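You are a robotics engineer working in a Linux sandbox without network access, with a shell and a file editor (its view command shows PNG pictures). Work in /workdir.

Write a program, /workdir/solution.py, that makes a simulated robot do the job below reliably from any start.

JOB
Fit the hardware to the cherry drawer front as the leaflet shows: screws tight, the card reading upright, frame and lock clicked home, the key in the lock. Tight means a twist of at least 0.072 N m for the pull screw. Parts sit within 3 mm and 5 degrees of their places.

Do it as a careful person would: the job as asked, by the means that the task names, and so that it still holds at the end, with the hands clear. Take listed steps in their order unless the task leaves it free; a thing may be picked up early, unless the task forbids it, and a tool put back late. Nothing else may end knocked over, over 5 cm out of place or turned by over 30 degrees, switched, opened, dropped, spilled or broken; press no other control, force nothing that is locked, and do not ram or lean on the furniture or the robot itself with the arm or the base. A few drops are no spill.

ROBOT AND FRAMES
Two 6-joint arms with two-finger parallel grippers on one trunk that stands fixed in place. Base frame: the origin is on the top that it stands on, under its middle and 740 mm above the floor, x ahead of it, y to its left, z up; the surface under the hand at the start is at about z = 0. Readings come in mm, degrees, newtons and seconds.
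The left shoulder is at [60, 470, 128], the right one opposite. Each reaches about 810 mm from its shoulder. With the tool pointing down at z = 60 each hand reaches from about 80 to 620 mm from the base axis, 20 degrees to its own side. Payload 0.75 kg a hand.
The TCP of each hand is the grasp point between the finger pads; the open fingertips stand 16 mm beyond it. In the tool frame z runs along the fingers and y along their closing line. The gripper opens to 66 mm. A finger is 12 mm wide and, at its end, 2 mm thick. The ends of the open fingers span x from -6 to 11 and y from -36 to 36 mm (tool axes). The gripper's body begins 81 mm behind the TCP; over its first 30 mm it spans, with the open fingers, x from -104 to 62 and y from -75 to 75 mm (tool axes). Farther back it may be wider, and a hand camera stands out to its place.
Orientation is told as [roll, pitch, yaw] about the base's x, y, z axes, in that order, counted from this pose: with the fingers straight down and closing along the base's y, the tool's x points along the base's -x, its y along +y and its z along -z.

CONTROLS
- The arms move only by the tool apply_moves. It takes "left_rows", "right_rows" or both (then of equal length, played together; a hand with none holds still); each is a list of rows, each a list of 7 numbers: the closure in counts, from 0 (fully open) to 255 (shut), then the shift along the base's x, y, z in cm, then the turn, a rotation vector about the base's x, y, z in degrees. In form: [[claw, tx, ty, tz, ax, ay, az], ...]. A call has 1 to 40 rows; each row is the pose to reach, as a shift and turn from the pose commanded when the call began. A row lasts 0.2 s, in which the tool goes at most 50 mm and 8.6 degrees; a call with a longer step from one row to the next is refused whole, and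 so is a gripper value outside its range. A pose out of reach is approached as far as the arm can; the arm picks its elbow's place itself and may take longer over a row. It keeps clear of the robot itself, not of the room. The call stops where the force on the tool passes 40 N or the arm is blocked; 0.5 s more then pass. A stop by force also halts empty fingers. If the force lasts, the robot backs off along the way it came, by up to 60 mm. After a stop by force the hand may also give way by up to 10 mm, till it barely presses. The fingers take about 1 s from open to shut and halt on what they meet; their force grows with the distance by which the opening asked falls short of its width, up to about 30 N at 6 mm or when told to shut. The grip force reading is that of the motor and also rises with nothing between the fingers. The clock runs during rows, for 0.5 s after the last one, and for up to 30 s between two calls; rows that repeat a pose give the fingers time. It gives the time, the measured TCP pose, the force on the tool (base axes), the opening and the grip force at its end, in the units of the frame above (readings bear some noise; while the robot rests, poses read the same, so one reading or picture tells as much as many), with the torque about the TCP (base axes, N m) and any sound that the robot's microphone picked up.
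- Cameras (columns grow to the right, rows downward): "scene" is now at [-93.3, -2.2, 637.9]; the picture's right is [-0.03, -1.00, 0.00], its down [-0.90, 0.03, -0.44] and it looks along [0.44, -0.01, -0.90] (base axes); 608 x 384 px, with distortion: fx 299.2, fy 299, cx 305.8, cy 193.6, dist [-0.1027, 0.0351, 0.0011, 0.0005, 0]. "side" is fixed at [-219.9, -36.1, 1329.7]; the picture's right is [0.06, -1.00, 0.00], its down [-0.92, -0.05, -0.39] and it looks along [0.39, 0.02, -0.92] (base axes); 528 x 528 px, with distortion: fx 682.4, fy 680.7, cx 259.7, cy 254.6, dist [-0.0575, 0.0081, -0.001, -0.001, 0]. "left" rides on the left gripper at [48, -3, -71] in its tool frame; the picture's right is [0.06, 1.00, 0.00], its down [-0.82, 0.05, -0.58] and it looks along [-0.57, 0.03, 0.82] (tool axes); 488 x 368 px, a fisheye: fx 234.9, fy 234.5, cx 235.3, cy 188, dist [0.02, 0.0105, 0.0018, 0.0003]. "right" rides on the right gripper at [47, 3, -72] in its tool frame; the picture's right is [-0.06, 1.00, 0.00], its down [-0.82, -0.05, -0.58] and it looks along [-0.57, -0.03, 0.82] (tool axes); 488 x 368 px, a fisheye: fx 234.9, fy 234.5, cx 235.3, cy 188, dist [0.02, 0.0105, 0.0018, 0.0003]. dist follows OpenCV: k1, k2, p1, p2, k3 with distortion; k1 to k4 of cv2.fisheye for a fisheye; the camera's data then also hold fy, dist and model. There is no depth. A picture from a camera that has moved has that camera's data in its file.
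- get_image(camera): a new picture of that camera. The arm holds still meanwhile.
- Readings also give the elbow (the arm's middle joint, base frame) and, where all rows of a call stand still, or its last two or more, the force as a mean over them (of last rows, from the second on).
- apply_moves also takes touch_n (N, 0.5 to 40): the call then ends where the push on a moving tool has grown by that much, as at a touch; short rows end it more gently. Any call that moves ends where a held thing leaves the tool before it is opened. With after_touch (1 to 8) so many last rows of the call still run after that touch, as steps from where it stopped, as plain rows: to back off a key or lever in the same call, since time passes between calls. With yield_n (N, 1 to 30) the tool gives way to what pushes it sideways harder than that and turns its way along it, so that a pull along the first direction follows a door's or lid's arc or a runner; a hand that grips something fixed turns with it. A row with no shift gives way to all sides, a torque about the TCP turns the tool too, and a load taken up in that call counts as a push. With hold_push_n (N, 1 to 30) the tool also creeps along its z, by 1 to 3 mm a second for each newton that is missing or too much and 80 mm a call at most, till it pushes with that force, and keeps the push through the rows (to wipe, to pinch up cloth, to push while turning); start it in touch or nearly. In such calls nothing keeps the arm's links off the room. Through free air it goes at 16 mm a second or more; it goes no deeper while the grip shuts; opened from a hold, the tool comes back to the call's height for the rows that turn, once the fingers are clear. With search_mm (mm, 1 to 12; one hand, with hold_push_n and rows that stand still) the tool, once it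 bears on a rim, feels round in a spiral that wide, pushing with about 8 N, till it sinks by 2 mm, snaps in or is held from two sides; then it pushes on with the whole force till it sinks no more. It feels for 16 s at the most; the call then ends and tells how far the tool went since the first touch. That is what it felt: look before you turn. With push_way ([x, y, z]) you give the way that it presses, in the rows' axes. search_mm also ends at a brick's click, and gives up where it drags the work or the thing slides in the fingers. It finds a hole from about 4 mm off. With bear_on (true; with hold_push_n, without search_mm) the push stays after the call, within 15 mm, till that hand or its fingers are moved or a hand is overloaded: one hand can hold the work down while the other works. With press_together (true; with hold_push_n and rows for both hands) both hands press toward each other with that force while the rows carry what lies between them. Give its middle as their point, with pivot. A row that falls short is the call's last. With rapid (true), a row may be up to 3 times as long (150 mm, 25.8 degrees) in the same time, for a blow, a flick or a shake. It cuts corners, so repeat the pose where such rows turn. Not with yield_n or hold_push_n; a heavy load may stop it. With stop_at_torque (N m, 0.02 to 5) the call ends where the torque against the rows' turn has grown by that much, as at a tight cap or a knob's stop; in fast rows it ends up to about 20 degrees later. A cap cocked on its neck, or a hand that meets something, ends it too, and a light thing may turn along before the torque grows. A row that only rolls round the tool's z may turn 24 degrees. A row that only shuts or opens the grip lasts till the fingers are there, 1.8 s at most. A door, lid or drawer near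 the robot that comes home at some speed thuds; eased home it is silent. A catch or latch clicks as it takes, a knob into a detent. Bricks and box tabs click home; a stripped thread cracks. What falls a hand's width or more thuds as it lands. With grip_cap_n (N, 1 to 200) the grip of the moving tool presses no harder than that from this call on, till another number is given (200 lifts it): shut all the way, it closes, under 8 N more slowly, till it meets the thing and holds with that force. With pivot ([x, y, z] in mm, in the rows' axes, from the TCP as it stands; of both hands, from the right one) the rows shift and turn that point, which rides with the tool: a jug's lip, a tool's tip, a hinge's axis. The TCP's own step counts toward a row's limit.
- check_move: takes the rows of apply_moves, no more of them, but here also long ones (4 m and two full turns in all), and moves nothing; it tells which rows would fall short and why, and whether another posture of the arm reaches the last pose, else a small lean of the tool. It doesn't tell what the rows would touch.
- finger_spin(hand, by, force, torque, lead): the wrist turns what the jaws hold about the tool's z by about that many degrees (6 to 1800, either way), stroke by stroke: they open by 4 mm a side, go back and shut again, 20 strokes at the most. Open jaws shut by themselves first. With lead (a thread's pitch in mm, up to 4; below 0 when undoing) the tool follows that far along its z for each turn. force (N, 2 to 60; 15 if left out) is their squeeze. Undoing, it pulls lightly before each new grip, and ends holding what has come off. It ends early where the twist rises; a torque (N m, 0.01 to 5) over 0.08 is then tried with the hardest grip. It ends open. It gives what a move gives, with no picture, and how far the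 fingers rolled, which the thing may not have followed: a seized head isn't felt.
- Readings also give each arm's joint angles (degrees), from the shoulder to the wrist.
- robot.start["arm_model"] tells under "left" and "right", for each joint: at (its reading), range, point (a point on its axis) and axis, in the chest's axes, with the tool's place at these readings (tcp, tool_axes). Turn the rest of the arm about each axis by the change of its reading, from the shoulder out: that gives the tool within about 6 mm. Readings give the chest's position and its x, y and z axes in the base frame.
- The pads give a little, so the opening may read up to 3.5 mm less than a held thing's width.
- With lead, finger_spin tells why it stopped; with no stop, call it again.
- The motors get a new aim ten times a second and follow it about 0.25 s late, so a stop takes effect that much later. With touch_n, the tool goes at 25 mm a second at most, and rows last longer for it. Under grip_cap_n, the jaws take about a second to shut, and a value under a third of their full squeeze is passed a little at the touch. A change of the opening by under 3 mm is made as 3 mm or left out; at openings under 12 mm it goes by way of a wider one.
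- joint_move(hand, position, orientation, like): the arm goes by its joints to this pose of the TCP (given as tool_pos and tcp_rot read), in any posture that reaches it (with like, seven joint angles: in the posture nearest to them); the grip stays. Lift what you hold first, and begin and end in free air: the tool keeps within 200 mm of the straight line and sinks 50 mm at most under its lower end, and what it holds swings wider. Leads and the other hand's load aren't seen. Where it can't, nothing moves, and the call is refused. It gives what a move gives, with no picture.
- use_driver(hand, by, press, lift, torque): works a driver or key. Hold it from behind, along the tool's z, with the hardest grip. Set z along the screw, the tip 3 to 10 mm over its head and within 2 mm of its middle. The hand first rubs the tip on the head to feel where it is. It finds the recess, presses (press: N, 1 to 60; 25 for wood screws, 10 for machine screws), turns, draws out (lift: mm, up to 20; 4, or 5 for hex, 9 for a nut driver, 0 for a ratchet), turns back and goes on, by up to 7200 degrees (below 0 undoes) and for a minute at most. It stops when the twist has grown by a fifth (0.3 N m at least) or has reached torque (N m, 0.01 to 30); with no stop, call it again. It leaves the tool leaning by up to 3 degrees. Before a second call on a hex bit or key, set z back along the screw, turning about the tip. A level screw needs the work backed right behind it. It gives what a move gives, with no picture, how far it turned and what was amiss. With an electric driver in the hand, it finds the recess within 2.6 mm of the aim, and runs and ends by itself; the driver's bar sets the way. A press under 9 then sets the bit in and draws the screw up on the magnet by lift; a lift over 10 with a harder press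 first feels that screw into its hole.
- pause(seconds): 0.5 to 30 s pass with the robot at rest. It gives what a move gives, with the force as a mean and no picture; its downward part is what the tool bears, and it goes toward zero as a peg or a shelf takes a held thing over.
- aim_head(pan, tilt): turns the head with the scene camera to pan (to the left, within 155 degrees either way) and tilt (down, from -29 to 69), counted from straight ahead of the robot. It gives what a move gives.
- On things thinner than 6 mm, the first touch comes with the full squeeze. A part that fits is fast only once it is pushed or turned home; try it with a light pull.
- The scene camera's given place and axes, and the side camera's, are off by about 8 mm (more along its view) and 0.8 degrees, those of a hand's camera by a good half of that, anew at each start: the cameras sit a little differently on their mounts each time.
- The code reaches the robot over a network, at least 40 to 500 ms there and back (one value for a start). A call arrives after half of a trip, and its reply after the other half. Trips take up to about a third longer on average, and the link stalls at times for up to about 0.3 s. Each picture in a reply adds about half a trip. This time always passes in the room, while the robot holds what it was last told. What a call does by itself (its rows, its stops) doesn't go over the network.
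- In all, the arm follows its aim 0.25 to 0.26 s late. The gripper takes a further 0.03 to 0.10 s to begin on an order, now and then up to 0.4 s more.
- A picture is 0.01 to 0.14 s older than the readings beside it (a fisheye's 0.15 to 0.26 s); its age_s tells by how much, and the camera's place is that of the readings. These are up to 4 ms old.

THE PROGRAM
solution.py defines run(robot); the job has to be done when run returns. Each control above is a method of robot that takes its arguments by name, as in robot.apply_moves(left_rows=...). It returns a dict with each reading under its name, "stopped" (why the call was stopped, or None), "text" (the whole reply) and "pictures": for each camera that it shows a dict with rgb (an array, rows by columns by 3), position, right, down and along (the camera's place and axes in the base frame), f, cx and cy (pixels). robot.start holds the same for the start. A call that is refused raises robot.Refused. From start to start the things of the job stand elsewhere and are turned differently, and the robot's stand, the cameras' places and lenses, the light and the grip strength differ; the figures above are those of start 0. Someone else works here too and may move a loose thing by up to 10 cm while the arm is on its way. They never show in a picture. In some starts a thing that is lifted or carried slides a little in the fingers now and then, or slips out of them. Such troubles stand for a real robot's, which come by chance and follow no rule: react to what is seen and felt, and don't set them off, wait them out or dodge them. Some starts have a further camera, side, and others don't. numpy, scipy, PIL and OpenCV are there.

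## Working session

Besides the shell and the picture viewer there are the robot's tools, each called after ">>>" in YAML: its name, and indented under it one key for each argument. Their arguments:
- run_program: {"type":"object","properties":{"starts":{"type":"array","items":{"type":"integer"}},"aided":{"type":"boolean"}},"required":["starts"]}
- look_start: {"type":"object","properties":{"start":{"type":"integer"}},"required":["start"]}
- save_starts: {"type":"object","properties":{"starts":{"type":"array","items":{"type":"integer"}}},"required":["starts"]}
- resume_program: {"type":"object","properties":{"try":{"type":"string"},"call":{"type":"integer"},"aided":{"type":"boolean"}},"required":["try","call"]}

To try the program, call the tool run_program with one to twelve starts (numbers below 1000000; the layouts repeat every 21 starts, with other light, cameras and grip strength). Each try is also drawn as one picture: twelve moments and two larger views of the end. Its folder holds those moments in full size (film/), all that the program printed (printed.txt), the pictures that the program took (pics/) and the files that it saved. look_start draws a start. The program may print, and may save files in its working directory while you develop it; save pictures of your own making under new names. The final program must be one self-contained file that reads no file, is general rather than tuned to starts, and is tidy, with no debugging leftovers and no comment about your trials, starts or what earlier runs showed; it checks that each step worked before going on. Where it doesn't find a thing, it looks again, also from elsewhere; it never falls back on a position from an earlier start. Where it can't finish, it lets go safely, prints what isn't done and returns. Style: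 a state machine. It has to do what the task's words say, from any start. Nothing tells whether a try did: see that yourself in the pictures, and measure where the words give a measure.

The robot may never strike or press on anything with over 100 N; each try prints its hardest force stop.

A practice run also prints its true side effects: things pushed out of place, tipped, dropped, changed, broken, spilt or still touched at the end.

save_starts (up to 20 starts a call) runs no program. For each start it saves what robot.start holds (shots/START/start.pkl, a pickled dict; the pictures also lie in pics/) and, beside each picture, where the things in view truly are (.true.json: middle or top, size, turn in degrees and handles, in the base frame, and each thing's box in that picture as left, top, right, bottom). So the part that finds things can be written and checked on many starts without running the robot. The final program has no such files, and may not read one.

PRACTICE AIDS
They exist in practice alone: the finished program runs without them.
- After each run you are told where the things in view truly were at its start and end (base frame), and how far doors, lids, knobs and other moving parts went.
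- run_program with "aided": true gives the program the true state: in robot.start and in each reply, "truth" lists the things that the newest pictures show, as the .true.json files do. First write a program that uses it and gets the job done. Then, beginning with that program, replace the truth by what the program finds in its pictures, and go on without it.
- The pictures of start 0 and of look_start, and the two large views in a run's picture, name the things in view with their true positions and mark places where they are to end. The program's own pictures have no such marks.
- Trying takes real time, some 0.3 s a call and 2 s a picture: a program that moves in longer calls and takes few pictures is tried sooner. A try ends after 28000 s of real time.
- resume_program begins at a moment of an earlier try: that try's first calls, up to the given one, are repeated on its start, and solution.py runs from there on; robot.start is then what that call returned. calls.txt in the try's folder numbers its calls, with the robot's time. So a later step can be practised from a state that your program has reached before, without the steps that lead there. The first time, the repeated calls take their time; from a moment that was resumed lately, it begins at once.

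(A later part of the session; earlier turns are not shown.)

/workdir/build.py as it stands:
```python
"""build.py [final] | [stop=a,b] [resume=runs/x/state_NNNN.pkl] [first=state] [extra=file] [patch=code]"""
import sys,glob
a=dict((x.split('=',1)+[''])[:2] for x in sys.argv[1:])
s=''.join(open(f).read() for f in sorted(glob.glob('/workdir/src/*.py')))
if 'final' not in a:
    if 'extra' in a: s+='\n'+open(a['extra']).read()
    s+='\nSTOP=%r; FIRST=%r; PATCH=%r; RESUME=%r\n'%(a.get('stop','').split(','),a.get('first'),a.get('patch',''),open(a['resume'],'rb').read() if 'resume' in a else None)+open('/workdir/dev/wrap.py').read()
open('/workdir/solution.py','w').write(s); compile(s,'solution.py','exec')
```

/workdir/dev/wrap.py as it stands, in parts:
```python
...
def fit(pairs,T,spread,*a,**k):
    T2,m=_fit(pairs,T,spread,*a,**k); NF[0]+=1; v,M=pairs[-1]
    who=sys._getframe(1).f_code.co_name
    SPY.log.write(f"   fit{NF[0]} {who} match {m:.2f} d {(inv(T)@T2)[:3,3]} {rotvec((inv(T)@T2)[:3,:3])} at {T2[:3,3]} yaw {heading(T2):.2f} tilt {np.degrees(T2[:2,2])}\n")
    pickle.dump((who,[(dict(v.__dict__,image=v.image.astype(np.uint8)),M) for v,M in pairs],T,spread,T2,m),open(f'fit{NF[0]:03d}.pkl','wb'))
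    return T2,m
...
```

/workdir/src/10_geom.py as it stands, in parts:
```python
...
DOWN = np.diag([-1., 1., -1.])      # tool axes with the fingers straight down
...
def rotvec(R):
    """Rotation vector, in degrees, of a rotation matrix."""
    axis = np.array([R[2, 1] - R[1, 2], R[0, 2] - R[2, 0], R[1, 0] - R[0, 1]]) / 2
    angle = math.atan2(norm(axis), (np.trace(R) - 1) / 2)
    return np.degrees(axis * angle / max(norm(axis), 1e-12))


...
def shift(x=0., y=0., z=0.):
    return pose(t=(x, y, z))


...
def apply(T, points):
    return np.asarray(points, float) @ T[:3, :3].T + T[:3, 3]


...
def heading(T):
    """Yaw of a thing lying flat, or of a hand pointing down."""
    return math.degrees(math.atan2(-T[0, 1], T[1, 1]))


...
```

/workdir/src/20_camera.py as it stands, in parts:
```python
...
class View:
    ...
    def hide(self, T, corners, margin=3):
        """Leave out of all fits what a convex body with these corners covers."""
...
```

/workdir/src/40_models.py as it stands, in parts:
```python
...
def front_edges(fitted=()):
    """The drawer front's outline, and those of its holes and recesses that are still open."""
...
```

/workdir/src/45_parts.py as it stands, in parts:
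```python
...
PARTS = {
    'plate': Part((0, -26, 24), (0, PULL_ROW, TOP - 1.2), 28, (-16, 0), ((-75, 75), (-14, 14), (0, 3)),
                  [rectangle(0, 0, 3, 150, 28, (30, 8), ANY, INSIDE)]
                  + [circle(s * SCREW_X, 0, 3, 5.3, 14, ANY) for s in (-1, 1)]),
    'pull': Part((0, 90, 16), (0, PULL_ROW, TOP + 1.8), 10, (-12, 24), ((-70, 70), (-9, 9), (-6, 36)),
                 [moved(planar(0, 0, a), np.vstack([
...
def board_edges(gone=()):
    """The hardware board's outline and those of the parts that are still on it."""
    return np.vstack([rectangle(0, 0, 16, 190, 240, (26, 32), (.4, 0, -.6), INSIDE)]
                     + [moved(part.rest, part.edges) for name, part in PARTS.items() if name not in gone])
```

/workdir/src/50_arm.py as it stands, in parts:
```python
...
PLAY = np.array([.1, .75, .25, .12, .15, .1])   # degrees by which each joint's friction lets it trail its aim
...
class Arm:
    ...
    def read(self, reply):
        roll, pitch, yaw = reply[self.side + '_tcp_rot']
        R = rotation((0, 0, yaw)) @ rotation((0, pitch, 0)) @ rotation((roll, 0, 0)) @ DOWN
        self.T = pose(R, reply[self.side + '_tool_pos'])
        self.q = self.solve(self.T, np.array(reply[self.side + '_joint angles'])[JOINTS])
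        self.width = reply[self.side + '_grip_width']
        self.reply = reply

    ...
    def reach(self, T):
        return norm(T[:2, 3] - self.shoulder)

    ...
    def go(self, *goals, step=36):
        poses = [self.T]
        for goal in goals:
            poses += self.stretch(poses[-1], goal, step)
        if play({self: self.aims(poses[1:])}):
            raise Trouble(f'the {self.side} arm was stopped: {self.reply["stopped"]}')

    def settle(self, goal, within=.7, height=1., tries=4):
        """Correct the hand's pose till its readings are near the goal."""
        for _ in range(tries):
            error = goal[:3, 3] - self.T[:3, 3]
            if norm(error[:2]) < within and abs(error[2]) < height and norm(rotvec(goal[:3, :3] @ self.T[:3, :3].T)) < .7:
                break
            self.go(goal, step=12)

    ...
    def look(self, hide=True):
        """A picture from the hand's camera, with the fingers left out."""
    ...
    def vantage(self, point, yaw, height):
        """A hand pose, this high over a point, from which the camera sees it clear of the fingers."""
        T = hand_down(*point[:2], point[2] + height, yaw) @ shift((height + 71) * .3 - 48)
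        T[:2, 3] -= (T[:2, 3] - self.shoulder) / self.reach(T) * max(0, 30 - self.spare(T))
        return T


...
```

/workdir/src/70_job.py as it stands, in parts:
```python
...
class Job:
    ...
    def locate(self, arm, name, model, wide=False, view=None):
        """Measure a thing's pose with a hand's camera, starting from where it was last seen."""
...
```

```bash
cd /workdir && cat src/50_arm.py src/60_turn.py src/70_job.py
```

```text
# ---------------------------------------------------------------- arms

JOINTS = [0, 1, 3, 4, 5, 6]                     # the readings' third joint is fixed
PLAY = np.array([.1, .75, .25, .12, .15, .1])   # degrees by which each joint's friction lets it trail its aim


class Trouble(Exception):
    """A step did not work."""


class Arm:
    """One arm: its kinematics, its newest readings and its moves."""

    def __init__(self, robot, side):
        model, chest = robot.start['arm_model'][side], np.array(robot.start['chest position'])
        self.robot, self.side, self.claw, self.sounds = robot, side, 0, ''
        self.zero = np.array(model['at'])[JOINTS]
        self.points = np.array(model['point'])[JOINTS] + chest
        self.axes = np.array(model['axis'])[JOINTS]
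        self.axes /= norm(self.axes, axis=1)[:, None]
        u, _, vt = np.linalg.svd(np.array(model['tool_axes']).T)
        self.tool = pose(u @ vt, model['tcp'] + chest)
        self.shoulder = self.points[0, :2]
        self.mount = np.eye(4)      # from the hand camera's given pose to its true one
        self.read(robot.start)
        self.eye = inv(self.T) @ View(robot.start['pictures'][side]).T      # the camera in tool axes

    def read(self, reply):
        roll, pitch, yaw = reply[self.side + '_tcp_rot']
        R = rotation((0, 0, yaw)) @ rotation((0, pitch, 0)) @ rotation((roll, 0, 0)) @ DOWN
        self.T = pose(R, reply[self.side + '_tool_pos'])
        self.q = self.solve(self.T, np.array(reply[self.side + '_joint angles'])[JOINTS])
        self.width = reply[self.side + '_grip_width']
        self.reply = reply

    def forward(self, q):
        """The tool's pose at these joint angles, and its change for a degree of each."""
        T, axes, points = np.eye(4), [], []
        for axis, point, angle in zip(self.axes, self.points, q - self.zero):
            axes.append(T[:3, :3] @ axis)
            points.append(apply(T, point))
            R = rotation(axis * angle)
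            T = T @ pose(R, point - R @ point)
        T = T @ self.tool
        return T, np.vstack([np.radians(np.cross(axes, T[:3, 3] - points)).T, np.transpose(axes)])

    def solve(self, goal, q):
        for _ in range(15):
            T, J = self.forward(q)
            error = np.r_[goal[:3, 3] - T[:3, 3], rotvec(goal[:3, :3] @ T[:3, :3].T)]
            if norm(error) < .01:
                break
            step = np.linalg.solve(J.T @ J + 1e-4 * np.eye(6), J.T @ error)
            q = q + step / max(1, abs(step).max() / 20)
        return q

    def reach(self, T):
        return norm(T[:2, 3] - self.shoulder)

    def spare(self, T):
        """How much farther out the hand could point down at this height."""
        return math.sqrt(max(606 ** 2 - (T[2, 3] + 72) ** 2, 0)) - self.reach(T)

    def spin(self, T):
        """The last joint's angle for a hand that points down at T."""
        x, y = T[:2, 3] - self.shoulder
        return wrap(heading(T) - math.degrees(math.atan2(y, x)))

    def stretch(self, A, B, step):
        """Poses from A to B, slow at both ends, turning the way that the last joint can."""
        turn = wrap(heading(B) - heading(A))
        turn += 360 * round((self.spin(B) - self.spin(A) - turn) / 360)
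        level = pose(rotation((0, 0, -turn)) @ B[:3, :3], B[:3, 3])
        count = int(1.5 * max(norm(B[:3, 3] - A[:3, 3]) / step, abs(turn) / 7.5,
                              norm(rotvec(level[:3, :3] @ A[:3, :3].T)) / 5)) + 2
        poses = []
        for f in np.arange(1, count + 1) / count:
            f = f * f * (3 - 2 * f)
            T = blend(A, level, f)
            poses.append(pose(rotation((0, 0, turn * f)) @ T[:3, :3], T[:3, 3]))
        return poses

    def aims(self, poses):
        """What to command so that the tool follows these poses: each joint is led by its friction's
        share, and eased back at the end so that it stays put."""
        q, lead, aims = self.q, np.zeros(6), []
        for T in poses:
            ahead = self.solve(T, q)
            q, lead = ahead, np.clip(lead + 6 * (ahead - q), -PLAY, PLAY)
            aims.append(self.forward(q + lead)[0])
        return aims + [aims[-1], poses[-1]]

    def go(self, *goals, step=36):
        poses = [self.T]
        for goal in goals:
            poses += self.stretch(poses[-1], goal, step)
        if play({self: self.aims(poses[1:])}):
            raise Trouble(f'the {self.side} arm was stopped: {self.reply["stopped"]}')

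    def settle(self, goal, within=.7, height=1., tries=4):
        """Correct the hand's pose till its readings are near the goal."""
        for _ in range(tries):
            error = goal[:3, 3] - self.T[:3, 3]
            if norm(error[:2]) < within and abs(error[2]) < height and norm(rotvec(goal[:3, :3] @ self.T[:3, :3].T)) < .7:
                break
            self.go(goal, step=12)

    def grip(self, width, **options):
        self.claw = int(np.clip(round((66 - width) / .259), 0, 255))
        play({self: [self.T] * 2}, **options)

    def look(self, hide=True):
        """A picture from the hand's camera, with the fingers left out."""
        view = View(self.robot.get_image(camera=self.side)['pictures'][self.side], self.mount)
        self.T = view.T @ inv(self.eye)
        self.q = self.solve(self.T, self.q)
        for body in finger_bodies(self.width) if hide else ():
            view.hide(self.T, body, 4)
        return view

    def calibrate(self):
        """Find how the camera really sits on the hand, from the fingers at two openings."""
        pairs = []
        for width in (66, 42):
            self.grip(width)
            view = self.look(hide=False)
            view.T = self.eye
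            pairs.append((view, finger_edges(self.width)))
        T = search(pairs, np.eye(4), spaced(20, 2), spaced(16, 2), spaced(24, 3), blur=3)
        T, match = fit(pairs, T, (10, 10, 10, .4, .4, .4), (8, 5, 3, 2, 1.5))
        if match < .6:
            raise Trouble(f'the {self.side} camera does not show the fingers clearly')
        self.mount = self.mount @ inv(self.eye) @ inv(T) @ self.eye
        self.eye = inv(T) @ self.eye

    def vantage(self, point, yaw, height):
        """A hand pose, this high over a point, from which the camera sees it clear of the fingers."""
        T = hand_down(*point[:2], point[2] + height, yaw) @ shift((height + 71) * .3 - 48)
        T[:2, 3] -= (T[:2, 3] - self.shoulder) / self.reach(T) * max(0, 30 - self.spare(T))
        return T


def play(aims, **options):
    """Send lists of poses, counted from each arm's present pose, as rows. Returns why it was stopped."""
    last = {arm: arm.T for arm in aims}
    length = max(len(poses) for poses in aims.values())
    for start in range(0, length, 40):
        rows = {}
        for arm, poses in aims.items():
            part = (poses + [poses[-1]] * length)[start:min(start + 40, length)]
            A, last[arm] = last[arm], part[-1]
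            rows[arm.side + '_rows'] = [[arm.claw, *((T[:3, 3] - A[:3, 3]) / 10).tolist(),
                                         *rotvec(T[:3, :3] @ A[:3, :3].T).tolist()] for T in part]
        reply = arm.robot.apply_moves(**rows, **options)
        for arm in aims:
            arm.read(reply)
        if reply['stopped']:
            return reply['stopped']
    return None


# ---------------------------------------------------------------- planning the front's turn

# Footprints (x, y, width, depth) of what stands round the front.
FOOTPRINTS = {'board': (0, 0, 190, 240), 'screws': (0, 0, 50, 80), 'card': (0, 0, 80, 60), 'driver': (42, 0, 190, 70)}
TRUNK_RADIUS = 62
PUSH_POINTS = {'left': (-110, 78), 'right': (95, -78)}      # where the fingers push, in the front's frame


def on_front(states, point):
    """Where a point of the front lies for front states (..., [x, y, yaw])."""
    c, s = np.cos(np.radians(states[..., 2])), np.sin(np.radians(states[..., 2]))
    return states[..., :2] + np.stack([c * point[0] - s * point[1], s * point[0] + c * point[1]], -1)


def overreach(states, left, right):
    """How far the worst of the front's working points lies beyond easy reach of the arm that serves it."""
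    needs = ((left, (LOCK_X, CARD_ROW), 555), (left, (0, PULL_ROW), 550), (right, (0, CARD_ROW), 560),
             (right, (SCREW_X, PULL_ROW), 500), (right, (-SCREW_X, PULL_ROW), 500))
    return np.max([norm(on_front(states, p) - arm.shoulder, axis=-1) - limit for arm, p, limit in needs], 0)


def plan_turn(places, left, right):
    """The best way to swing the front's lock end forward between two fingers that push its long sides.
    While it turns they can also shift it sideways. Returns its states [x, y, yaw] along the way."""
    start = np.array([*places['front'][:2, 3], heading(places['front'])])
    rim = [apply(places[name], rectangle(x, y, 0, w, h, (w // 14, h // 14), ANY)[:, :3])
           for name, (x, y, w, h) in FOOTPRINTS.items() if name in places]
    rim = np.vstack(rim + [circle(0, 0, 0, TRUNK_RADIUS, 16, ANY)[:, :3]])[:, :2]
    drifts = np.repeat(box(*[spaced(100, 25)] * 3), 6, axis=1)
    best = (np.inf, None)
    for goal in np.arange(max(start[2] + 6, -24), max(start[2] + 7, 13), 6):
        yaws = np.linspace(start[2], goal, 19)
        sideways = np.radians((yaws[1:] + yaws[:-1]) / 2)
        steps = drifts[..., None] * np.c_[-np.sin(sideways), np.cos(sideways)] * np.radians(yaws[1] - yaws[0])
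        centres = start[:2] + np.cumsum(np.concatenate([0 * steps[:, :1], steps], 1), 1)
        states = np.concatenate([centres, np.broadcast_to(yaws[:, None], (len(centres), 19, 1))], -1)
        away = rim - centres[:, :, None]
        c, s = np.cos(np.radians(yaws))[:, None], np.sin(np.radians(yaws))[:, None]
        gap = np.maximum(abs(c * away[..., 0] + s * away[..., 1]) - 170, abs(c * away[..., 1] - s * away[..., 0]) - 72)
        hands = {arm: on_front(states, PUSH_POINTS[arm.side]) for arm in (left, right)}
        cost = (overreach(states[:, -1], left, right) + .5 * np.maximum(14 - gap.min(-1), 0).sum(-1)
                + .02 * abs(drifts).mean(-1)
                + sum(np.maximum(norm(p - arm.shoulder, axis=-1) - 570, 0).max(-1) for arm, p in hands.items())
                + np.maximum(115 - norm(hands[right] - places['driver'][:2, 3], axis=-1), 0).max(-1))
        if cost.min() < best[0]:
            best = (cost.min(), states[cost.argmin()])
    return best[1]


# ---------------------------------------------------------------- the job

ROUGH = (20, 20, 12, 3, 3, 4)       # how far off a thing's pose may be at a hand's first look
NEAR = (4, 4, 3, .6, .6, 1)         # and after the hand has come closer


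class Job:
    """The state machine. Each state is a method that returns the name of the next one."""

    def __init__(self, robot):
        self.robot = robot
        self.left, self.right = Arm(robot, 'left'), Arm(robot, 'right')
        self.places = {}        # newest pose of each thing on the table
        self.fitted = []        # parts that are on the front

    # ---- looking

    def park(self, *arms):
        """Raise these hands and swing them aside, out of the head camera's view."""
        for arm in arms:
            side = np.sign(arm.shoulder[1])
            home = hand_down(240, 470 * side, 285, 0)
            if norm(arm.T[:3, 3] - home[:3, 3]) > 30:
                up = hand_down(*arm.T[:2, 3], max(arm.T[2, 3], 110), heading(arm.T))
                high = hand_down(min(up[0, 3], 250), side * max(side * up[1, 3], 130), 270, heading(arm.T))
                arm.go(up, high, home, step=48)

    def survey(self, *names):
        """Find these things with the head camera."""
        self.park(self.right, self.left)
        missing = list(names)
        for pan, tilt in ((0, 60), (-25, 55), (25, 55)):
            self.robot.aim_head(pan=pan, tilt=tilt)
            view = View(self.robot.get_image(camera='scene')['pictures']['scene'])
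            maps = colour_maps(view, mat_tint(view))
            for name in list(missing):
                _, T = spot(view, maps, LOOKS[name])
                x, y = T[:2, 3]
                score, T = spot(view, maps, LOOKS[name], (x - 220, x + 220, y - 220, y + 220), 2.5,
                                heading(T) + spaced(4, 1))
                if score > .4:
                    self.places[name] = T
                    missing.remove(name)
            if not missing:
                return
        raise Trouble('could not find: ' + ', '.join(missing))

    def locate(self, arm, name, model, wide=False, view=None):
        """Measure a thing's pose with a hand's camera, starting from where it was last seen."""
        pairs, T = [(view or arm.look(), model)], self.places[name]
        if wide:
            T = search([(pairs[0][0], model[::2])], T, spaced(45, 3), spaced(45, 3), yaws=spaced(6, 2))
            T, match = fit(pairs, T, ROUGH, (10, 7, 5, 3, 2, 1.5))
        else:
            T = search([(pairs[0][0], model[::2])], T, spaced(9, 1.5), spaced(9, 1.5), blur=2)
            T, match = fit(pairs, T, NEAR)
        if match < .5:
            raise Trouble(f'the {name} is not where it was')
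        self.places[name] = T
        return T

    # ---- states

    def prepare(self):
        self.park(self.right, self.left)
        for arm in (self.left, self.right):
            arm.calibrate()
        return 'turn_front'

    def turn_front(self):
        """Swing the front round on the mat till both arms reach the places that they serve."""
        self.survey(*LOOKS)
        surveyed, fronts = dict(self.places), {}
        for arm, yaw in ((self.left, 0), (self.right, 180)):
            x, y = PUSH_POINTS[arm.side]
            self.places['front'] = surveyed['front']
            arm.claw = 0
            arm.go(hand_down(240, np.sign(y) * 230, 240, yaw),
                   arm.vantage(apply(surveyed['front'], (x * .8, y * .3, TOP)), yaw, 140), step=48)
            fronts[arm] = self.locate(arm, 'front', front_edges(), wide=True)
            arm.claw = 255
            beside = hand_down(*apply(fronts[arm], (x, y + np.sign(y) * 16, 7 + TIP)), yaw)
            arm.go(shift(z=45) @ beside)
            arm.settle(shift(z=45) @ beside, 2, 2)
            arm.go(beside, step=20)
        middle = np.mean([T[:3, 3] for T in fronts.values()], 0)
        correction = shift(*(middle - surveyed['front'][:3, 3])[:2])
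        self.places = {name: correction @ T for name, T in surveyed.items()}
        states = plan_turn(self.places, self.left, self.right)
        aims = {}
        for arm, front in fronts.items():
            x, y = PUSH_POINTS[arm.side]
            path = [hand_down(*p + (front[:3, 3] - middle)[:2], arm.T[2, 3], heading(arm.T))
                    for p in on_front(states, (x, y - np.sign(y) * 4))]
            aims[arm] = arm.aims([blend(A, B, f) for A, B in zip([arm.T] + path, path) for f in (.5, 1)])
        if play(aims):
            raise Trouble('the front did not slide')
        self.places['front'] = planar(*states[-1])
        backs = {arm: 12 * np.sign(PUSH_POINTS[arm.side][1]) * self.places['front'][:3, 1] for arm in fronts}
        play({arm: arm.aims([shift(*back[:2], z) @ arm.T for z in (0, 5, 20, 45, 70, 85)]) for arm, back in backs.items()})
        self.park(self.right)
        return 'fit_plate'

    def run(self, state='prepare'):
        while state != 'done':
            state = self.step(state)

    def step(self, state):
        return getattr(self, state)()


def run(robot):
    Job(robot).run()
```

```bash
cd /workdir && cat dev/lib.py dev/show.py dev/plot.py dev/mont.py dev/lay.py; ls runs/016_start0 runs/014_start0; tail -60 solution.py | head -40; cat runs/014_start0/log.txt | cut -c1-250
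```

```text
import sys,pickle,time,glob,os; sys.path.insert(0,'/workdir/dev')
from mont import mont
exec(''.join(open(f).read() for f in sorted(glob.glob('/workdir/src/*.py'))))
np.set_printoptions(precision=2,suppress=True,linewidth=170)
def rundir(r): return glob.glob(f'/workdir/runs/{int(r):03d}_*')[0]
def loadfit(r,n):
    who,ps,T,spread,T2,m=pickle.load(open(f'{rundir(r)}/fit{n:03d}.pkl','rb')); pairs=[]
    for d,M in ps:
        v=View.__new__(View); v.__dict__.update(d); v.image=v.image.astype(np.float32); pairs.append((v,M))
    return pairs,T,spread,T2,m
def draw(v,T,M,sc=1.5,gamma=1,mask=True):
    im=(255*(v.image/255)**gamma).astype(np.uint8)
    im=cv2.resize(im,None,fx=sc,fy=sc,interpolation=cv2.INTER_CUBIC)
    if mask:
        c,_=cv2.findContours(cv2.resize(v.hidden,None,fx=sc,fy=sc,interpolation=0),cv2.RETR_LIST,cv2.CHAIN_APPROX_NONE); cv2.drawContours(im,c,-1,(0,200,255),1)
    if M is not None:
        P,uv,n,ok=find_edges(v,T,M,1.5)
        if len(P):
            p=v.pixels(T,P); ok=ok&(abs(((p-uv)*n).sum(1))<.9)
            for q,o in zip((p+.5)*sc-.5,ok): cv2.circle(im,(int(round(q[0])),int(round(q[1]))),1,(0,255,0) if o else (255,0,255),-1)
    return im
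def crop(im,c,w,h,sc):
    x,y=int(c[0]*sc),int(c[1]*sc); w=int(w*sc);h=int(h*sc)
    return np.pad(im,((h,h),(w,w),(0,0)))[y+h//2:y+h//2+h,x+w//2:x+w//2+w]
"""show.py run n n n ... [sc=1] [cols=3] [crop=x,y,w,h] [raw=1] [g=gamma]"""
from lib import *
a=dict(x.split('=') for x in sys.argv[1:] if '=' in x); ns=[x for x in sys.argv[1:] if '=' not in x]; sc=float(a.get('sc',1)); ims=[]; lab=[]
for n in ns[1:]:
    r,n=n.split(':') if ':' in n else (ns[0],n)
    pairs,T,sp,T2,m=loadfit(r,int(n)); v,M=pairs[-1]; im=draw(v,T2,None if 'raw' in a else M,sc,float(a.get('g',1)),'raw' not in a)
    if 'crop' in a: x,y,w,h=map(float,a['crop'].split(',')); im=crop(im,(x,y),w,h,sc)
    ims.append(im); lab.append('%s:%s %.2f'%(r,n,m))
mont(ims,int(a.get('cols',3)),labels=lab)
import numpy as np, cv2
COL=[(220,30,30),(30,150,30),(30,30,220),(200,140,0),(160,0,160),(0,160,160),(0,0,0),(120,120,120)]
def plot(series,title='',W=330,H=260,line=True):
    im=np.full((H,W,3),255,np.uint8)
    xs=np.concatenate([np.asarray(s[0],float) for s in series]); ys=np.concatenate([np.asarray(s[1],float) for s in series])
    x0,x1,y0,y1=xs.min(),xs.max(),ys.min(),ys.max()
    f=lambda x,y:(int(40+(x-x0)/(x1-x0+1e-9)*(W-50)),int(H-20-(y-y0)/(y1-y0+1e-9)*(H-40)))
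    if y0<0<y1: cv2.line(im,f(x0,0),f(x1,0),(200,200,200))
    if x0<0<x1: cv2.line(im,f(0,y0),f(0,y1),(200,200,200))
    for k,(x,y) in enumerate(series):
        P=[f(a,b) for a,b in zip(x,y)]
        for i,p in enumerate(P):
            cv2.circle(im,p,1,COL[k%8],-1)
            if i and line: cv2.line(im,P[i-1],p,COL[k%8],1,cv2.LINE_AA)
    for t,p in ((title,(45,12)),('%.2f'%y1,(0,24)),('%.2f'%y0,(0,H-20)),('%.2f'%x0,(30,H-5)),('%.2f'%x1,(W-45,H-5))): cv2.putText(im,t,p,0,0.4,(0,0,0),1)
    return im
import sys,glob,numpy as np,cv2
def mont(ims,cols,out='/tmp/m.png',labels=None,scale=1):
    ims=[cv2.resize(i,None,fx=scale,fy=scale,interpolation=cv2.INTER_CUBIC if scale>1 else cv2.INTER_AREA) if scale!=1 else i for i in ims]
    H=max(i.shape[0] for i in ims);W=max(i.shape[1] for i in ims)
    rows=(len(ims)+cols-1)//cols
    M=np.zeros((H*rows,W*cols,3),np.uint8)
    for k,i in enumerate(ims):
        i=np.ascontiguousarray(i if i.ndim==3 else np.dstack([i]*3)).copy()
        if labels: cv2.putText(i,str(labels[k]),(3,12),0,0.45,(0,255,0),1)
        M[(k//cols)*H:(k//cols)*H+i.shape[0],(k%cols)*W:(k%cols)*W+i.shape[1]]=i
    cv2.imwrite(out,M[:,:,::-1])
import json,glob,numpy as np,cv2,sys
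sys.path.insert(0,'/workdir/dev')
from mont import mont
def things(s):
    T={}
    for f in glob.glob(f'/workdir/shots/{s}/pics/*.true.json'):
        for t in json.load(open(f))['things']:
            T.setdefault(t['name']+(str(t['centre']) if t['name']=='pull screw' else ''),t)
    return T
def R2(a): a=np.radians(a); return np.array([[np.cos(a),-np.sin(a)],[np.sin(a),np.cos(a)]])
def box(c,w,h,yaw): return np.array([[-w,-h],[w,-h],[w,h],[-w,h]])/2@R2(yaw).T+np.array(c[:2])
def layout(s):
    T=things(s); o={}
    for k,n in(('front','cherry drawer front'),('board','hardware board'),('sb','screw block'),('card','label card'),('drv','electric cross screwdriver'),('man','cross screwdriver')):
        if n in T: o[k]=np.array([*T[n]['centre'][:2],T[n]['yaw']])
    return o
if __name__=='__main__':
    ims=[]
    for s in range(20):
        o=layout(s); k=.32; im=np.full((225,300,3),40,np.uint8)
        px=lambda P:np.round(np.c_[150-np.atleast_2d(P)[:,1]*k,215-np.atleast_2d(P)[:,0]*k]).astype(np.int32)
        def poly(P,c): cv2.fillPoly(im,[px(P)],c)
        poly(box(o['front'],340,144,o['front'][2]),(200,110,70))
        if 'board' in o: poly(box(o['board'],190,240,o['board'][2]),(120,110,100))
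        if 'sb' in o: poly(box(o['sb'],50,80,o['sb'][2]),(200,180,100))
        if 'card' in o: poly(box(o['card'],80,60,o['card'][2]),(255,255,255))
        if 'drv' in o:
            poly(box(o['drv'][:2]+R2(o['drv'][2])@[42,0],190,70,o['drv'][2]),(230,200,150)); poly(box(o['drv'],42,42,o['drv'][2]),(255,0,0))
        f=o['front']; P=np.array([[60,-34],[-60,-34],[115,32],[0,-34]])@R2(f[2]).T+f[:2]
        for p in px(P[:3]): cv2.circle(im,tuple(map(int,p)),2,(0,0,0),-1)
        cv2.circle(im,tuple(map(int,px([0,0])[0])),int(60*k),(150,150,150),-1)
        cv2.circle(im,tuple(map(int,px([60,470])[0])),int(570*k),(0,255,0),1); cv2.circle(im,tuple(map(int,px([60,-470])[0])),int(520*k),(0,200,255),1)
        print(s,f,'screwsR',np.linalg.norm(P[:2]-[60,-470],axis=1).round(),'lockL/plateL',np.linalg.norm(P[2:]-[60,470],axis=1).round(),'sb',o.get('sb'))
        ims.append(im)
    mont(ims,5,labels=range(20))
runs/014_start0:
calls.txt
film
film.png
fit001.pkl
fit002.pkl
fit003.pkl
fit004.pkl
fit005.pkl
fit006.pkl
fit007.pkl
fit008.pkl
fit009.pkl
fit010.pkl
fit011.pkl
fit012.pkl
fit013.pkl
fit014.pkl
fit015.pkl
fit016.pkl
fit017.pkl
log.txt
pics
printed.txt
solution.py
state_0000.pkl
state_0010.pkl
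state_0025.pkl
state_0048.pkl

runs/016_start0:
calls.txt
film
film.png
fr.pkl
log.txt
pics
printed.txt
solution.py
state_0000.pkl
        G={a:hand_down(*(a.shoulder+r*np.array([np.cos(b),np.sin(b)])),z,0) for a,b in zip(arms,np.radians([-25,72]))}
        cmd(G,8,'go'); q={a:a.solve(G[a],a.q) for a in arms}
        for sg in([1,1,1,1,1,1],[-1,-1,-1,-1,-1,-1],[1,1,-1,1,-1,1],[-1,-1,1,-1,1,-1],[1,-1,-1,1,1,1],[-1,1,1,-1,-1,-1]):
            d=np.array(sg)*[1,2,1.5,1,1,1]
            cmd({a:a.forward(q[a]-d)[0] for a in arms},3,'pre',0); cmd({a:a.forward(q[a]+d)[0] for a in arms},4,tuple(sg))
    pickle.dump(log,open('fr.pkl','wb'))
    return 'done'
Job.prepare=prepare

STOP=['']; FIRST=None; PATCH=''; RESUME=None


# ================= dev wrapper (never in the final program)
import pickle,glob,os,traceback,time
np.set_printoptions(precision=2,suppress=True,linewidth=160)
class Spy:
    def __init__(s,r): s.r=r; s.start=r.start; s.Refused=r.Refused; s.n=0; s.t=r.start.get('time_s',0); s.truth={}; s.log=open('log.txt','w'); s.pic=None
    def __getattr__(s,k):
        f=getattr(s.r,k)
        def g(**kw):
            o=f(**kw); s.n+=1; s.t=o.get('time_s',s.t)
            for t in o.get('truth') or []:
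                if isinstance(t,dict): s.truth[t['name']]=t
            extra=[l for l in o.get('text','').split('\n') if not l.startswith(('time_s','left_','right_','chest','head pan','left joints','right joints','taken','truth'))]
            hs=[h for h in('left','right') if h+'_rows' in kw or kw.get('hand')==h]
            s.log.write(f"{s.n} {s.t} {k} {[(a,b) for a,b in kw.items() if 'rows' not in a]} "+' '.join(f"{h[0]} {o.get(h+'_tool_pos')} {o.get(h+'_tcp_rot')} F{o.get(h+'_contact_force')} w{o.get(h+'_grip_width')} g{o.get(h+'_grasp_force')}" for h in hs)+f" {o.get('stopped') or ''} {extra if extra else ''}\n"); s.log.flush()
            return o
        return g
SPY=None; NF=[0]
_fit=fit
def fit(pairs,T,spread,*a,**k):
    T2,m=_fit(pairs,T,spread,*a,**k); NF[0]+=1; v,M=pairs[-1]
    who=sys._getframe(1).f_code.co_name
    SPY.log.write(f"   fit{NF[0]} {who} match {m:.2f} d {(inv(T)@T2)[:3,3]} {rotvec((inv(T)@T2)[:3,:3])} at {T2[:3,3]} yaw {heading(T2):.2f} tilt {np.degrees(T2[:2,2])}\n")
    pickle.dump((who,[(dict(v.__dict__,image=v.image.astype(np.uint8)),M) for v,M in pairs],T,spread,T2,m),open(f'fit{NF[0]:03d}.pkl','wb'))
    return T2,m
import sys
def _state(j):
    return {k:({a:b for a,b in v.__dict__.items() if a!='robot'} if isinstance(v,Arm) else v) for k,v in j.__dict__.items() if k!='robot'}
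_step=Job.step
=== prepare after call 0 t=0.0
1 5.0 apply_moves [] r [240.4, -469.4, 295.6] [1.0, -0.5, -0.2] F[4.1, 1.5, 7.8] w66.0 g0.0  
2 9.2 apply_moves [] l [240.6, 469.6, 287.5] [-0.4, -0.3, -0.1] F[5.6, -1.9, 4.4] w66.0 g0.1  
3 10.2 apply_moves [] l [240.5, 469.6, 287.4] [-0.4, -0.3, -0.1] F[3.5, -1.5, 4.9] w66.0 g0.1  
4 10.2 get_image [('camera', 'left')]   
5 11.7 apply_moves [] l [240.4, 469.6, 287.5] [-0.4, -0.3, -0.1] F[0.8, 0.4, -1.9] w42.0 g0.1  
6 11.7 get_image [('camera', 'left')]   
   fit1 calibrate match 0.98 d [-0.28 -0.63  2.22] [0.02 0.01 0.47] at [ 1.72 -2.63 14.22] yaw 0.47 tilt [ 0.01 -0.02]
7 13.0 apply_moves [] r [239.8, -469.5, 294.5] [1.0, -0.4, -0.3] F[3.6, 0.9, 2.8] w66.0 g0.1  
8 13.0 get_image [('camera', 'right')]   
9 14.5 apply_moves [] r [239.9, -470.2, 294.5] [1.0, -0.4, -0.3] F[0.1, -0.7, 0.5] w42.0 g0.0  
10 14.5 get_image [('camera', 'right')]   
   fit2 calibrate match 1.00 d [0.05 0.34 0.42] [-0.48  0.43 -0.1 ] at [14.05  0.34 -5.58] yaw -0.10 tilt [0.43 0.48]
=== turn_front after call 10 t=14.5
11 15.9 aim_head [('pan', 0), ('tilt', 60)]   
12 15.9 get_image [('camera', 'scene')]   
13 23.0 apply_moves [] l [244.4, 67.2, 155.9] [1.0, -0.1, 0.0] F[-5.8, 13.7, -5.4] w66.0 g0.1  
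14 23.0 get_image [('camera', 'left')]   
   fit3 locate match 0.90 d [-0.2   0.36  1.06] [ 0.74  0.2  -0.42] at [241.8  -15.4    1.06] yaw -80.42 tilt [-0.69 -0.32]
15 25.5 apply_moves [] l [315.2, 108.9, 69.7] [-0.1, 0.0, 0.0] F[-1.7, 1.8, -0.6] w0.0 g23.2  
16 27.4 apply_moves [] l [315.9, 110.0, 25.1] [-0.1, -0.1, 0.0] F[3.7, -4.0, 1.8] w0.0 g23.2  
17 36.1 apply_moves [] r [240.8, -200.4, 214.6] [1.2, -1.2, -179.6] F[-6.4, -11.8, -6.1] w66.0 g0.0  
18 37.9 apply_moves [] r [243.4, -106.5, 152.2] [1.3, -1.1, -179.7] F[-5.8, -10.5, -5.8] w66.0 g0.1  
19 37.9 get_image [('camera', 'right')]   
   fit4 locate match 0.94 d [-0.79  0.22 -0.5 ] [-0.35 -0.24  0.77] at [230.28 -15.81  -0.5 ] yaw -83.23 tilt [0.33 0.28]
20 40.6 apply_moves [] r [149.5, -122.1, 69.8] [-0.1, 0.2, 179.9] F[1.7, 5.7, 1.0] w0.0 g23.1  
21 42.6 apply_moves [] r [147.6, -121.9, 24.2] [-0.2, 0.1, -179.9] F[-0.7, 4.6, 1.3] w0.0 g24.0  
22 51.6 apply_moves [] l [166.0, 87.2, 28.5] [0.6, -0.5, 0.5] F[2.8, 3.9, 2.0] w0.0 g23.6 r [334.2, -85.9, 22.6] [0.0, -0.4, 180.0] F[-0.4, 0.1, 3.9] w0.0 g23.4  
23 53.8 apply_moves [] l [163.1, 94.7, 106.3] [0.9, -0.3, 0.3] F[2.9, -11.3, -0.5] w0.0 g23.8 r [334.1, -97.6, 98.7] [0.8, -0.9, -179.9] F[1.8, 1.2, -2.7] w0.0 g23.2  
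24 62.5 apply_moves [] r [244.7, -436.5, 299.7] [-1.6, 1.4, 16.2] F[9.3, 3.2, 7.3] w0.0 g24.0  
25 64.9 apply_moves [] r [243.0, -467.0, 301.1] [-1.7, 1.4, -0.1] F[4.9, 0.9, 7.9] w0.0 g23.4  
=== fit_plate after call 25 t=64.9
26 69.7 apply_moves [] l [422.6, 313.4, 190.1] [-3.0, 0.2, -89.3] F[-2.4, -0.3, -0.9] w66.0 g0.1  
27 69.7 get_image [('camera', 'left')]   
   fit5 locate match 0.97 d [-0.29 -1.95 -1.04] [ 0.8   0.99 -0.8 ] at [416.1  291.99  -1.04] yaw -85.81 tilt [-0.72 -1.05]
28 71.4 apply_moves [] l [422.7, 313.4, 190.3] [-3.0, 0.2, -89.3] F[-5.2, 1.7, -3.5] w46.1 g0.1  
29 73.7 apply_moves [] l [386.9, 307.0, 84.1] [0.8, 1.1, -85.6] F[6.9, -3.1, 1.3] w46.1 g0.2  
30 73.7 get_image [('camera', 'left')]   
   fit6 locate match 0.94 d [-0.01 -0.2   0.93] [ 0.13 -0.22 -0.42] at [414.5  290.36  -0.16] yaw -86.23 tilt [-0.86 -0.84]
31 75.5 apply_moves [] l [386.5, 302.8, 51.2] [1.1, 0.5, -86.0] F[4.9, -2.8, 1.9] w46.1 g0.1  
32 77.0 apply_moves [] l [386.4, 305.0, 49.9] [0.8, 0.8, -86.4] F[-2.2, 1.3, -0.3] w46.1 g0.0  
33 78.4 apply_moves [] l [387.5, 303.9, 49.5] [1.2, 1.0, -86.3] F[-2.2, 0.7, 0.7] w46.1 g0.0  
34 78.4 get_image [('camera', 'left')]   
   fit7 locate match 0.94 d [ 0.79 -0.69  0.42] [-0.   -0.1  -0.09] at [413.86 289.52   0.24] yaw -86.33 tilt [-0.87 -0.74]
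   fit8 fit_plate match 0.96 d [ 0.12  0.05 -0.11] [-0.   -0.03 -0.09] at [387.61 287.43  23.71] yaw -86.42 tilt [-0.87 -0.71]
35 80.1 apply_moves [] l [387.5, 301.3, 40.8] [1.0, 0.6, -86.2] F[-2.3, 0.8, -0.5] w46.1 g0.0  
36 81.5 apply_moves [] l [385.8, 303.2, 38.1] [0.8, 0.5, -86.3] F[-1.8, 1.4, -1.4] w46.1 g0.1  
37 83.1 apply_moves [] l [385.9, 303.1, 39.6] [0.6, 0.8, -86.4] F[-6.0, 4.0, -3.3] w46.1 g0.1  
38 84.5 apply_moves [] l [385.8, 303.1, 39.8] [0.6, 0.9, -86.4] F[-4.7, 2.6, -0.1] w27.2 g29.8  
39 86.2 apply_moves [] l [385.4, 303.4, 85.1] [0.1, 1.2, -86.7] F[-0.3, 0.1, -6.2] w27.2 g30.1  
40 86.2 get_image [('camera', 'left')]   
   fit9 fit_plate match 0.87 d [ 1.62 -0.47 -0.55] [ 0.1  -0.72  0.45] at [386.18 287.38  68.23] yaw -86.31 tilt [-0.52 -0.3 ]
41 91.0 apply_moves [] l [239.2, -36.5, 125.1] [2.5, 0.6, -6.3] F[-0.9, -0.2, 1.0] w27.2 g30.3  
42 91.0 get_image [('camera', 'left')]   
   fit10 view match 0.88 d [ 0.19 -0.05 -0.25] [-0.11 -0.05 -0.02] at [256.48 -37.45 108.44] yaw -5.94 tilt [-0.71 -2.72]
   fit11 locate match 1.00 d [-1.85 -4.03  2.37] [ 0.43 -0.86 -2.56] at [257.4    2.59   2.37] yaw -2.55 tilt [-0.87 -0.41]
43 93.1 apply_moves [] l [237.1, -28.4, 54.4] [1.3, 0.5, -2.8] F[4.5, -11.5, -2.6] w27.2 g30.4  
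44 93.1 get_image [('camera', 'left')]   
   fit12 view match 0.92 d [0.01 0.   0.21] [-0.04  0.16 -0.  ] at [254.4  -28.28  38.18] yaw -2.41 tilt [-0.36 -1.53]
   fit13 locate match 1.00 d [ 0.49  0.12 -0.  ] [-0.11  0.1  -0.31] at [256.4    2.76   2.35] yaw -2.86 tilt [-0.77 -0.3 ]
45 94.6 apply_moves [] l [236.8, -28.3, 43.2] [0.5, 0.2, -3.1] F[-0.7, 4.2, -7.1] w27.2 g30.2  
46 94.6 get_image [('camera', 'left')]   
   fit14 view match 0.91 d [ 0.04 -0.03  0.1 ] [-0.02  0.1  -0.  ] at [254.16 -28.98  26.9 ] yaw -2.79 tilt [-0.55 -0.7 ]
   fit15 locate match 0.94 d [-0.22 -0.21  0.04] [-0.09  0.05 -0.05] at [256.16   2.57   2.39] yaw -2.91 tilt [-0.71 -0.22]
47 96.1 apply_moves [] l [235.8, -31.2, 43.5] [-0.1, -0.1, -3.4] F[-0.8, 4.6, -5.1] w27.2 g30.4  
48 96.1 get_image [('camera', 'left')]   
   fit16 view match 0.90 d [-0.02  0.03 -0.16] [-0.03 -0.14 -0.02] at [253.27 -32.03  27.2 ] yaw -3.02 tilt [-0.91 -0.04]
   fit17 locate match 1.00 d [-0.08 -0.06 -0.  ] [0.01 0.02 0.02] at [256.08   2.51   2.39] yaw -2.89 tilt [-0.69 -0.23]
=== put_plate after call 48 t=96.1
real 126 s
```

View /workdir/start0/pics/000_scene.png

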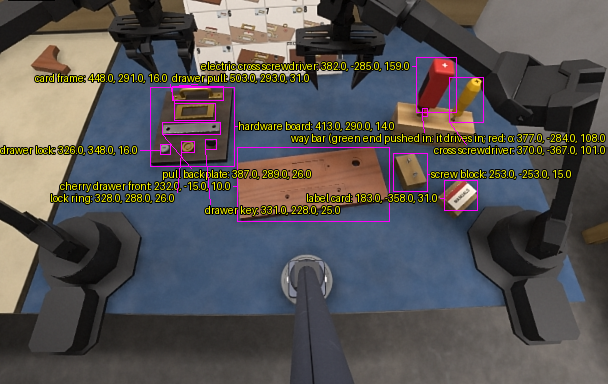

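```bash
cd /workdir && sed -n '/def fit_plate/,/^Job\./p' runs/014_start0/solution.py | head -70; cat runs/014_start0/calls.txt | sed -n 20,30p | cut -c1-160
```

```text
def fit_plate(j):
    arm=j.left; name='plate'; part=PARTS[name]; arm.claw=0
    B=j.places['board']; yaw=heading(B)
    arm.go(arm.vantage(apply(B,(0,0,16)),yaw,170),step=48)
    B=j.locate(arm,'board',board_edges(),wide=True)
    arm.grip(part.width+18)
    G=B@part.rest@part.grasp
    arm.go(shift(z=45)@G)
    B=j.locate(arm,'board',board_edges())
    G=B@part.rest@part.grasp
    arm.go(shift(z=10)@G); arm.settle(shift(z=10)@G)
    v=arm.look(); B=j.locate(arm,'board',board_edges(),view=v)
    P,m=fit([(v,part.edges)],B@part.rest,(2,2,.2,.1,.1,1))
    G=P@part.grasp
    arm.go(G,step=10); arm.settle(G,1,.6)
    print('grasp',(inv(P)@arm.T)[:3,3])
    arm.grip(0); print('closed',arm.width,(inv(P)@arm.T)[:3,3]); H=inv(arm.T)@P
    arm.go(shift(z=50)@arm.T)
    P,m=fit([(arm.look(),part.edges)],arm.T@H,(1.5,1.5,1,2,2,2)); H=inv(arm.T)@P; print('held',H[:3,3],rotvec(H[:3,:3]@DOWN))
    F=j.places['front']
    def view():
        v=arm.look(); P,m=fit([(v,part.edges)],arm.T@H,(1,1,.7,1,1,1)); v.hide(P,part.body); h=inv(arm.T)@P; print('held',h[:3,3],rotvec(h[:3,:3]@DOWN))
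        return v,h
    arm.go(shift(z=90)@F@part.home@inv(H)); v,H=view()
    F=j.locate(arm,'front',front_edges(),wide=True,view=v)
    for z in(30,8,5):
        arm.go(shift(z=z)@F@part.home@inv(H)); v,H=view()
        F=j.locate(arm,'front',front_edges(),view=v)
    j.H=H
    return 'put_plate'
Job.fit_plate=fit_plate
20 40.6 s apply_moves
21 42.6 s apply_moves
22 51.6 s apply_moves
23 53.8 s apply_moves
24 62.5 s apply_moves
25 64.9 s apply_moves
26 69.7 s apply_moves
27 69.8 s get_image
28 71.4 s apply_moves
29 73.7 s apply_moves
30 73.7 s get_image
```

```bash
cd /workdir && python3 dev/show.py 14 7 9 11 15 16 17 cols=3
```

```text
(no output)
```

View /tmp/m.png

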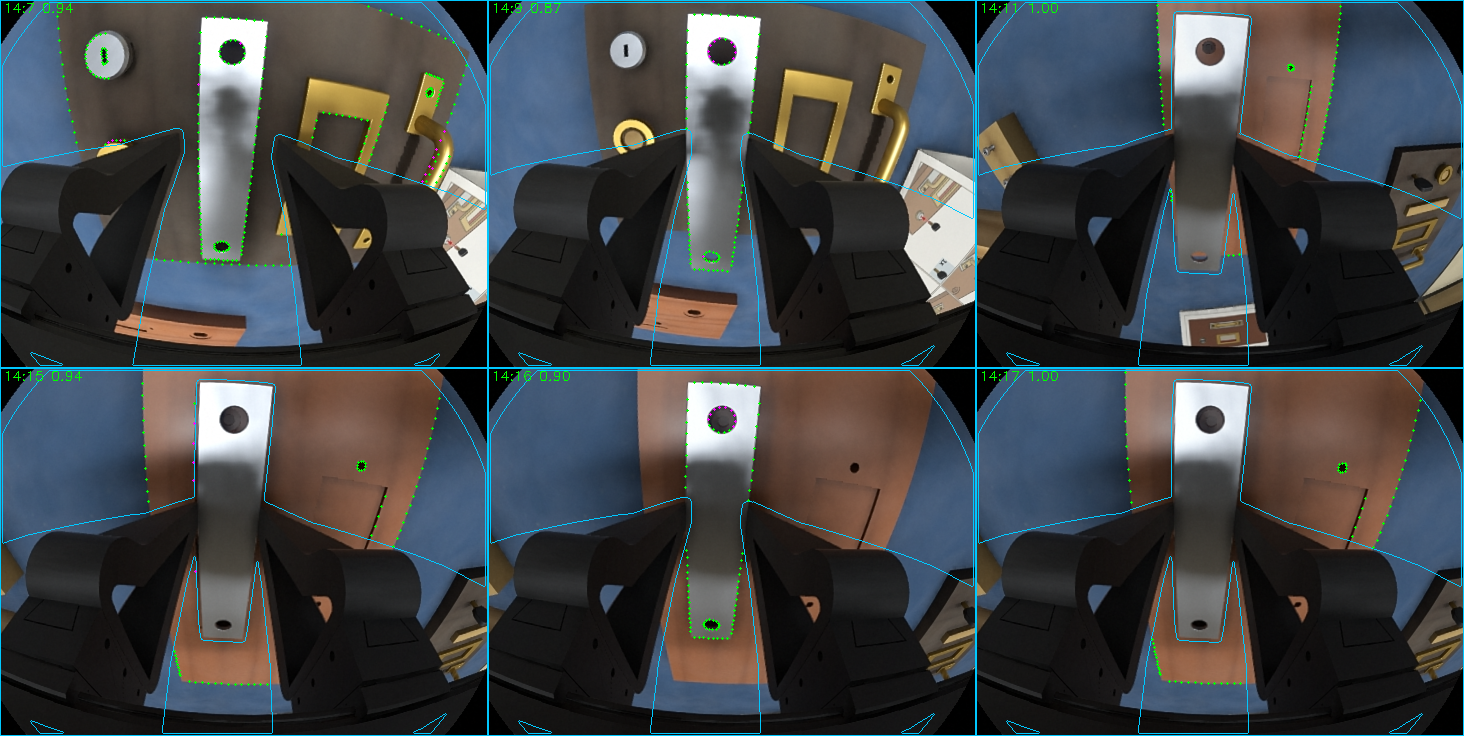

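```bash
cd /workdir && python3 - <<'E'
import re
p='src/50_arm.py'; s=open(p).read()
s=s.replace("""PLAY = np.array([.1, .75, .25, .12, .15, .1])   # degrees by which each joint's friction lets it trail its aim
""","""PLAY = np.array([.1, .9, .3, .16, .18, .12])    # degrees by which each joint's friction lets it trail its aim
PLAY_OUT = np.array([0, .002, .0005, 0, 0, 0])  # and how that grows for each mm of reach beyond 400
""")
s=s.replace("""            q, lead = ahead, np.clip(lead + 6 * (ahead - q), -PLAY, PLAY)
""","""            most = PLAY + PLAY_OUT * (self.reach(T) - 400)
            q, lead = ahead, np.clip(lead + 8 * (ahead - q), -most, most)
""")
open(p,'w').write(s)
p='src/70_job.py'; s=open(p).read()
s=s.replace("""        self.fitted = []        # parts that are on the front
""","""        self.fitted = []        # parts that are on the front
        self.name = 'plate'     # the part that is being fitted
        self.held = None        # its pose in tool axes while it is in the hand
""")
s=s.replace("return 'fit_plate'","return 'take'")
s=s.replace("""    def run(self, state='prepare'):""","""    def take(self):
        \"\"\"Pick the next part off the hardware board.\"\"\"
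        arm, part, model = self.left, PARTS[self.name], board_edges(self.fitted)
        arm.claw = 0
        board = self.places['board']
        arm.go(arm.vantage(apply(board, (0, 0, 16)), heading(board), 170), step=48)
        board = self.locate(arm, 'board', model, wide=True)
        arm.aim_claw(part.width + 18)
        arm.go(shift(z=45) @ board @ part.rest @ part.grasp)
        board = self.locate(arm, 'board', model)
        arm.settle(shift(z=12) @ board @ part.rest @ part.grasp, 1.5, 3)
        view = arm.look()
        board = self.locate(arm, 'board', model, view=view)
        T, match = fit([(view, part.edges)], board @ part.rest, (2, 2, .2, .1, .1, 1))
        arm.settle(T @ part.grasp, 1, .6, 6)
        print('grasp', (inv(T) @ arm.T)[:3, 3], rotvec((inv(T) @ arm.T)[:3, :3] @ DOWN))
        arm.grip(0)
        self.held = inv(arm.T) @ T
        arm.go(shift(z=50) @ arm.T)
        self.feel(arm, arm.look(), (1.5, 1.5, 1, 2, 2, 2))
        return 'carry'

    def feel(self, arm, view, spread=(1, 1, .7, 1, 1, 1)):
        \"\"\"Measure how the part sits in the hand, and leave it out of the picture for further fits.\"\"\"
        part = PARTS[self.name]
        T, match = fit([(view, part.edges)], arm.T @ self.held, spread)
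        view.hide(T, part.body)
        self.held = inv(arm.T) @ T
        print('held', self.held[:3, 3], rotvec(self.held[:3, :3] @ DOWN), round(match, 2))

    def over_home(self, height):
        \"\"\"The hand's pose that has the held part this high over its place.\"\"\"
        return self.places['front'] @ shift(z=height) @ PARTS[self.name].home @ inv(self.held)

    def sight(self, arm, wide=False):
        \"\"\"Look at the held part and the front. Returns the part's shift and turn from its place.\"\"\"
        view = arm.look()
        self.feel(arm, view)
        front = self.locate(arm, 'front', front_edges(self.fitted), wide, view)
        off = inv(front @ PARTS[self.name].home) @ arm.T @ self.held
        print('   off', off[:3, 3], rotvec(off[:3, :3]))
        return np.r_[off[:3, 3], rotvec(off[:3, :3])]

    def carry(self):
        arm = self.left
        arm.go(self.over_home(90))
        self.sight(arm, wide=True)
        arm.go(self.over_home(30))
        self.sight(arm)
        return 'seat'

    def seat(self):
        arm = self.left
        for trial in range(5):
            print('trial', trial)
            arm.settle(self.over_home(6), 1.5, 2)
            self.sight(arm)
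            arm.settle(self.over_home(4), .5, 1.5)
            self.sight(arm)
            arm.go(self.over_home(-2), step=4)
            self.sight(arm)
            arm.go(self.over_home(7), step=8)
        return 'done'

    def run(self, state='prepare'):""")
open(p,'w').write(s)
p='src/50_arm.py'; s=open(p).read()
s=s.replace("""    def grip(self, width, **options):
        self.claw = int(np.clip(round((66 - width) / .259), 0, 255))
""","""    def aim_claw(self, width):
        \"\"\"Set the opening for the moves to come.\"\"\"
        self.claw = int(np.clip(round((66 - width) / .259), 0, 255))

    def grip(self, width, **options):
        self.aim_claw(width)
""")
open(p,'w').write(s)
E
python3 build.py resume=runs/014_start0/state_0025.pkl first=take "patch=j.name='plate'"
```

```text
(no output)
```

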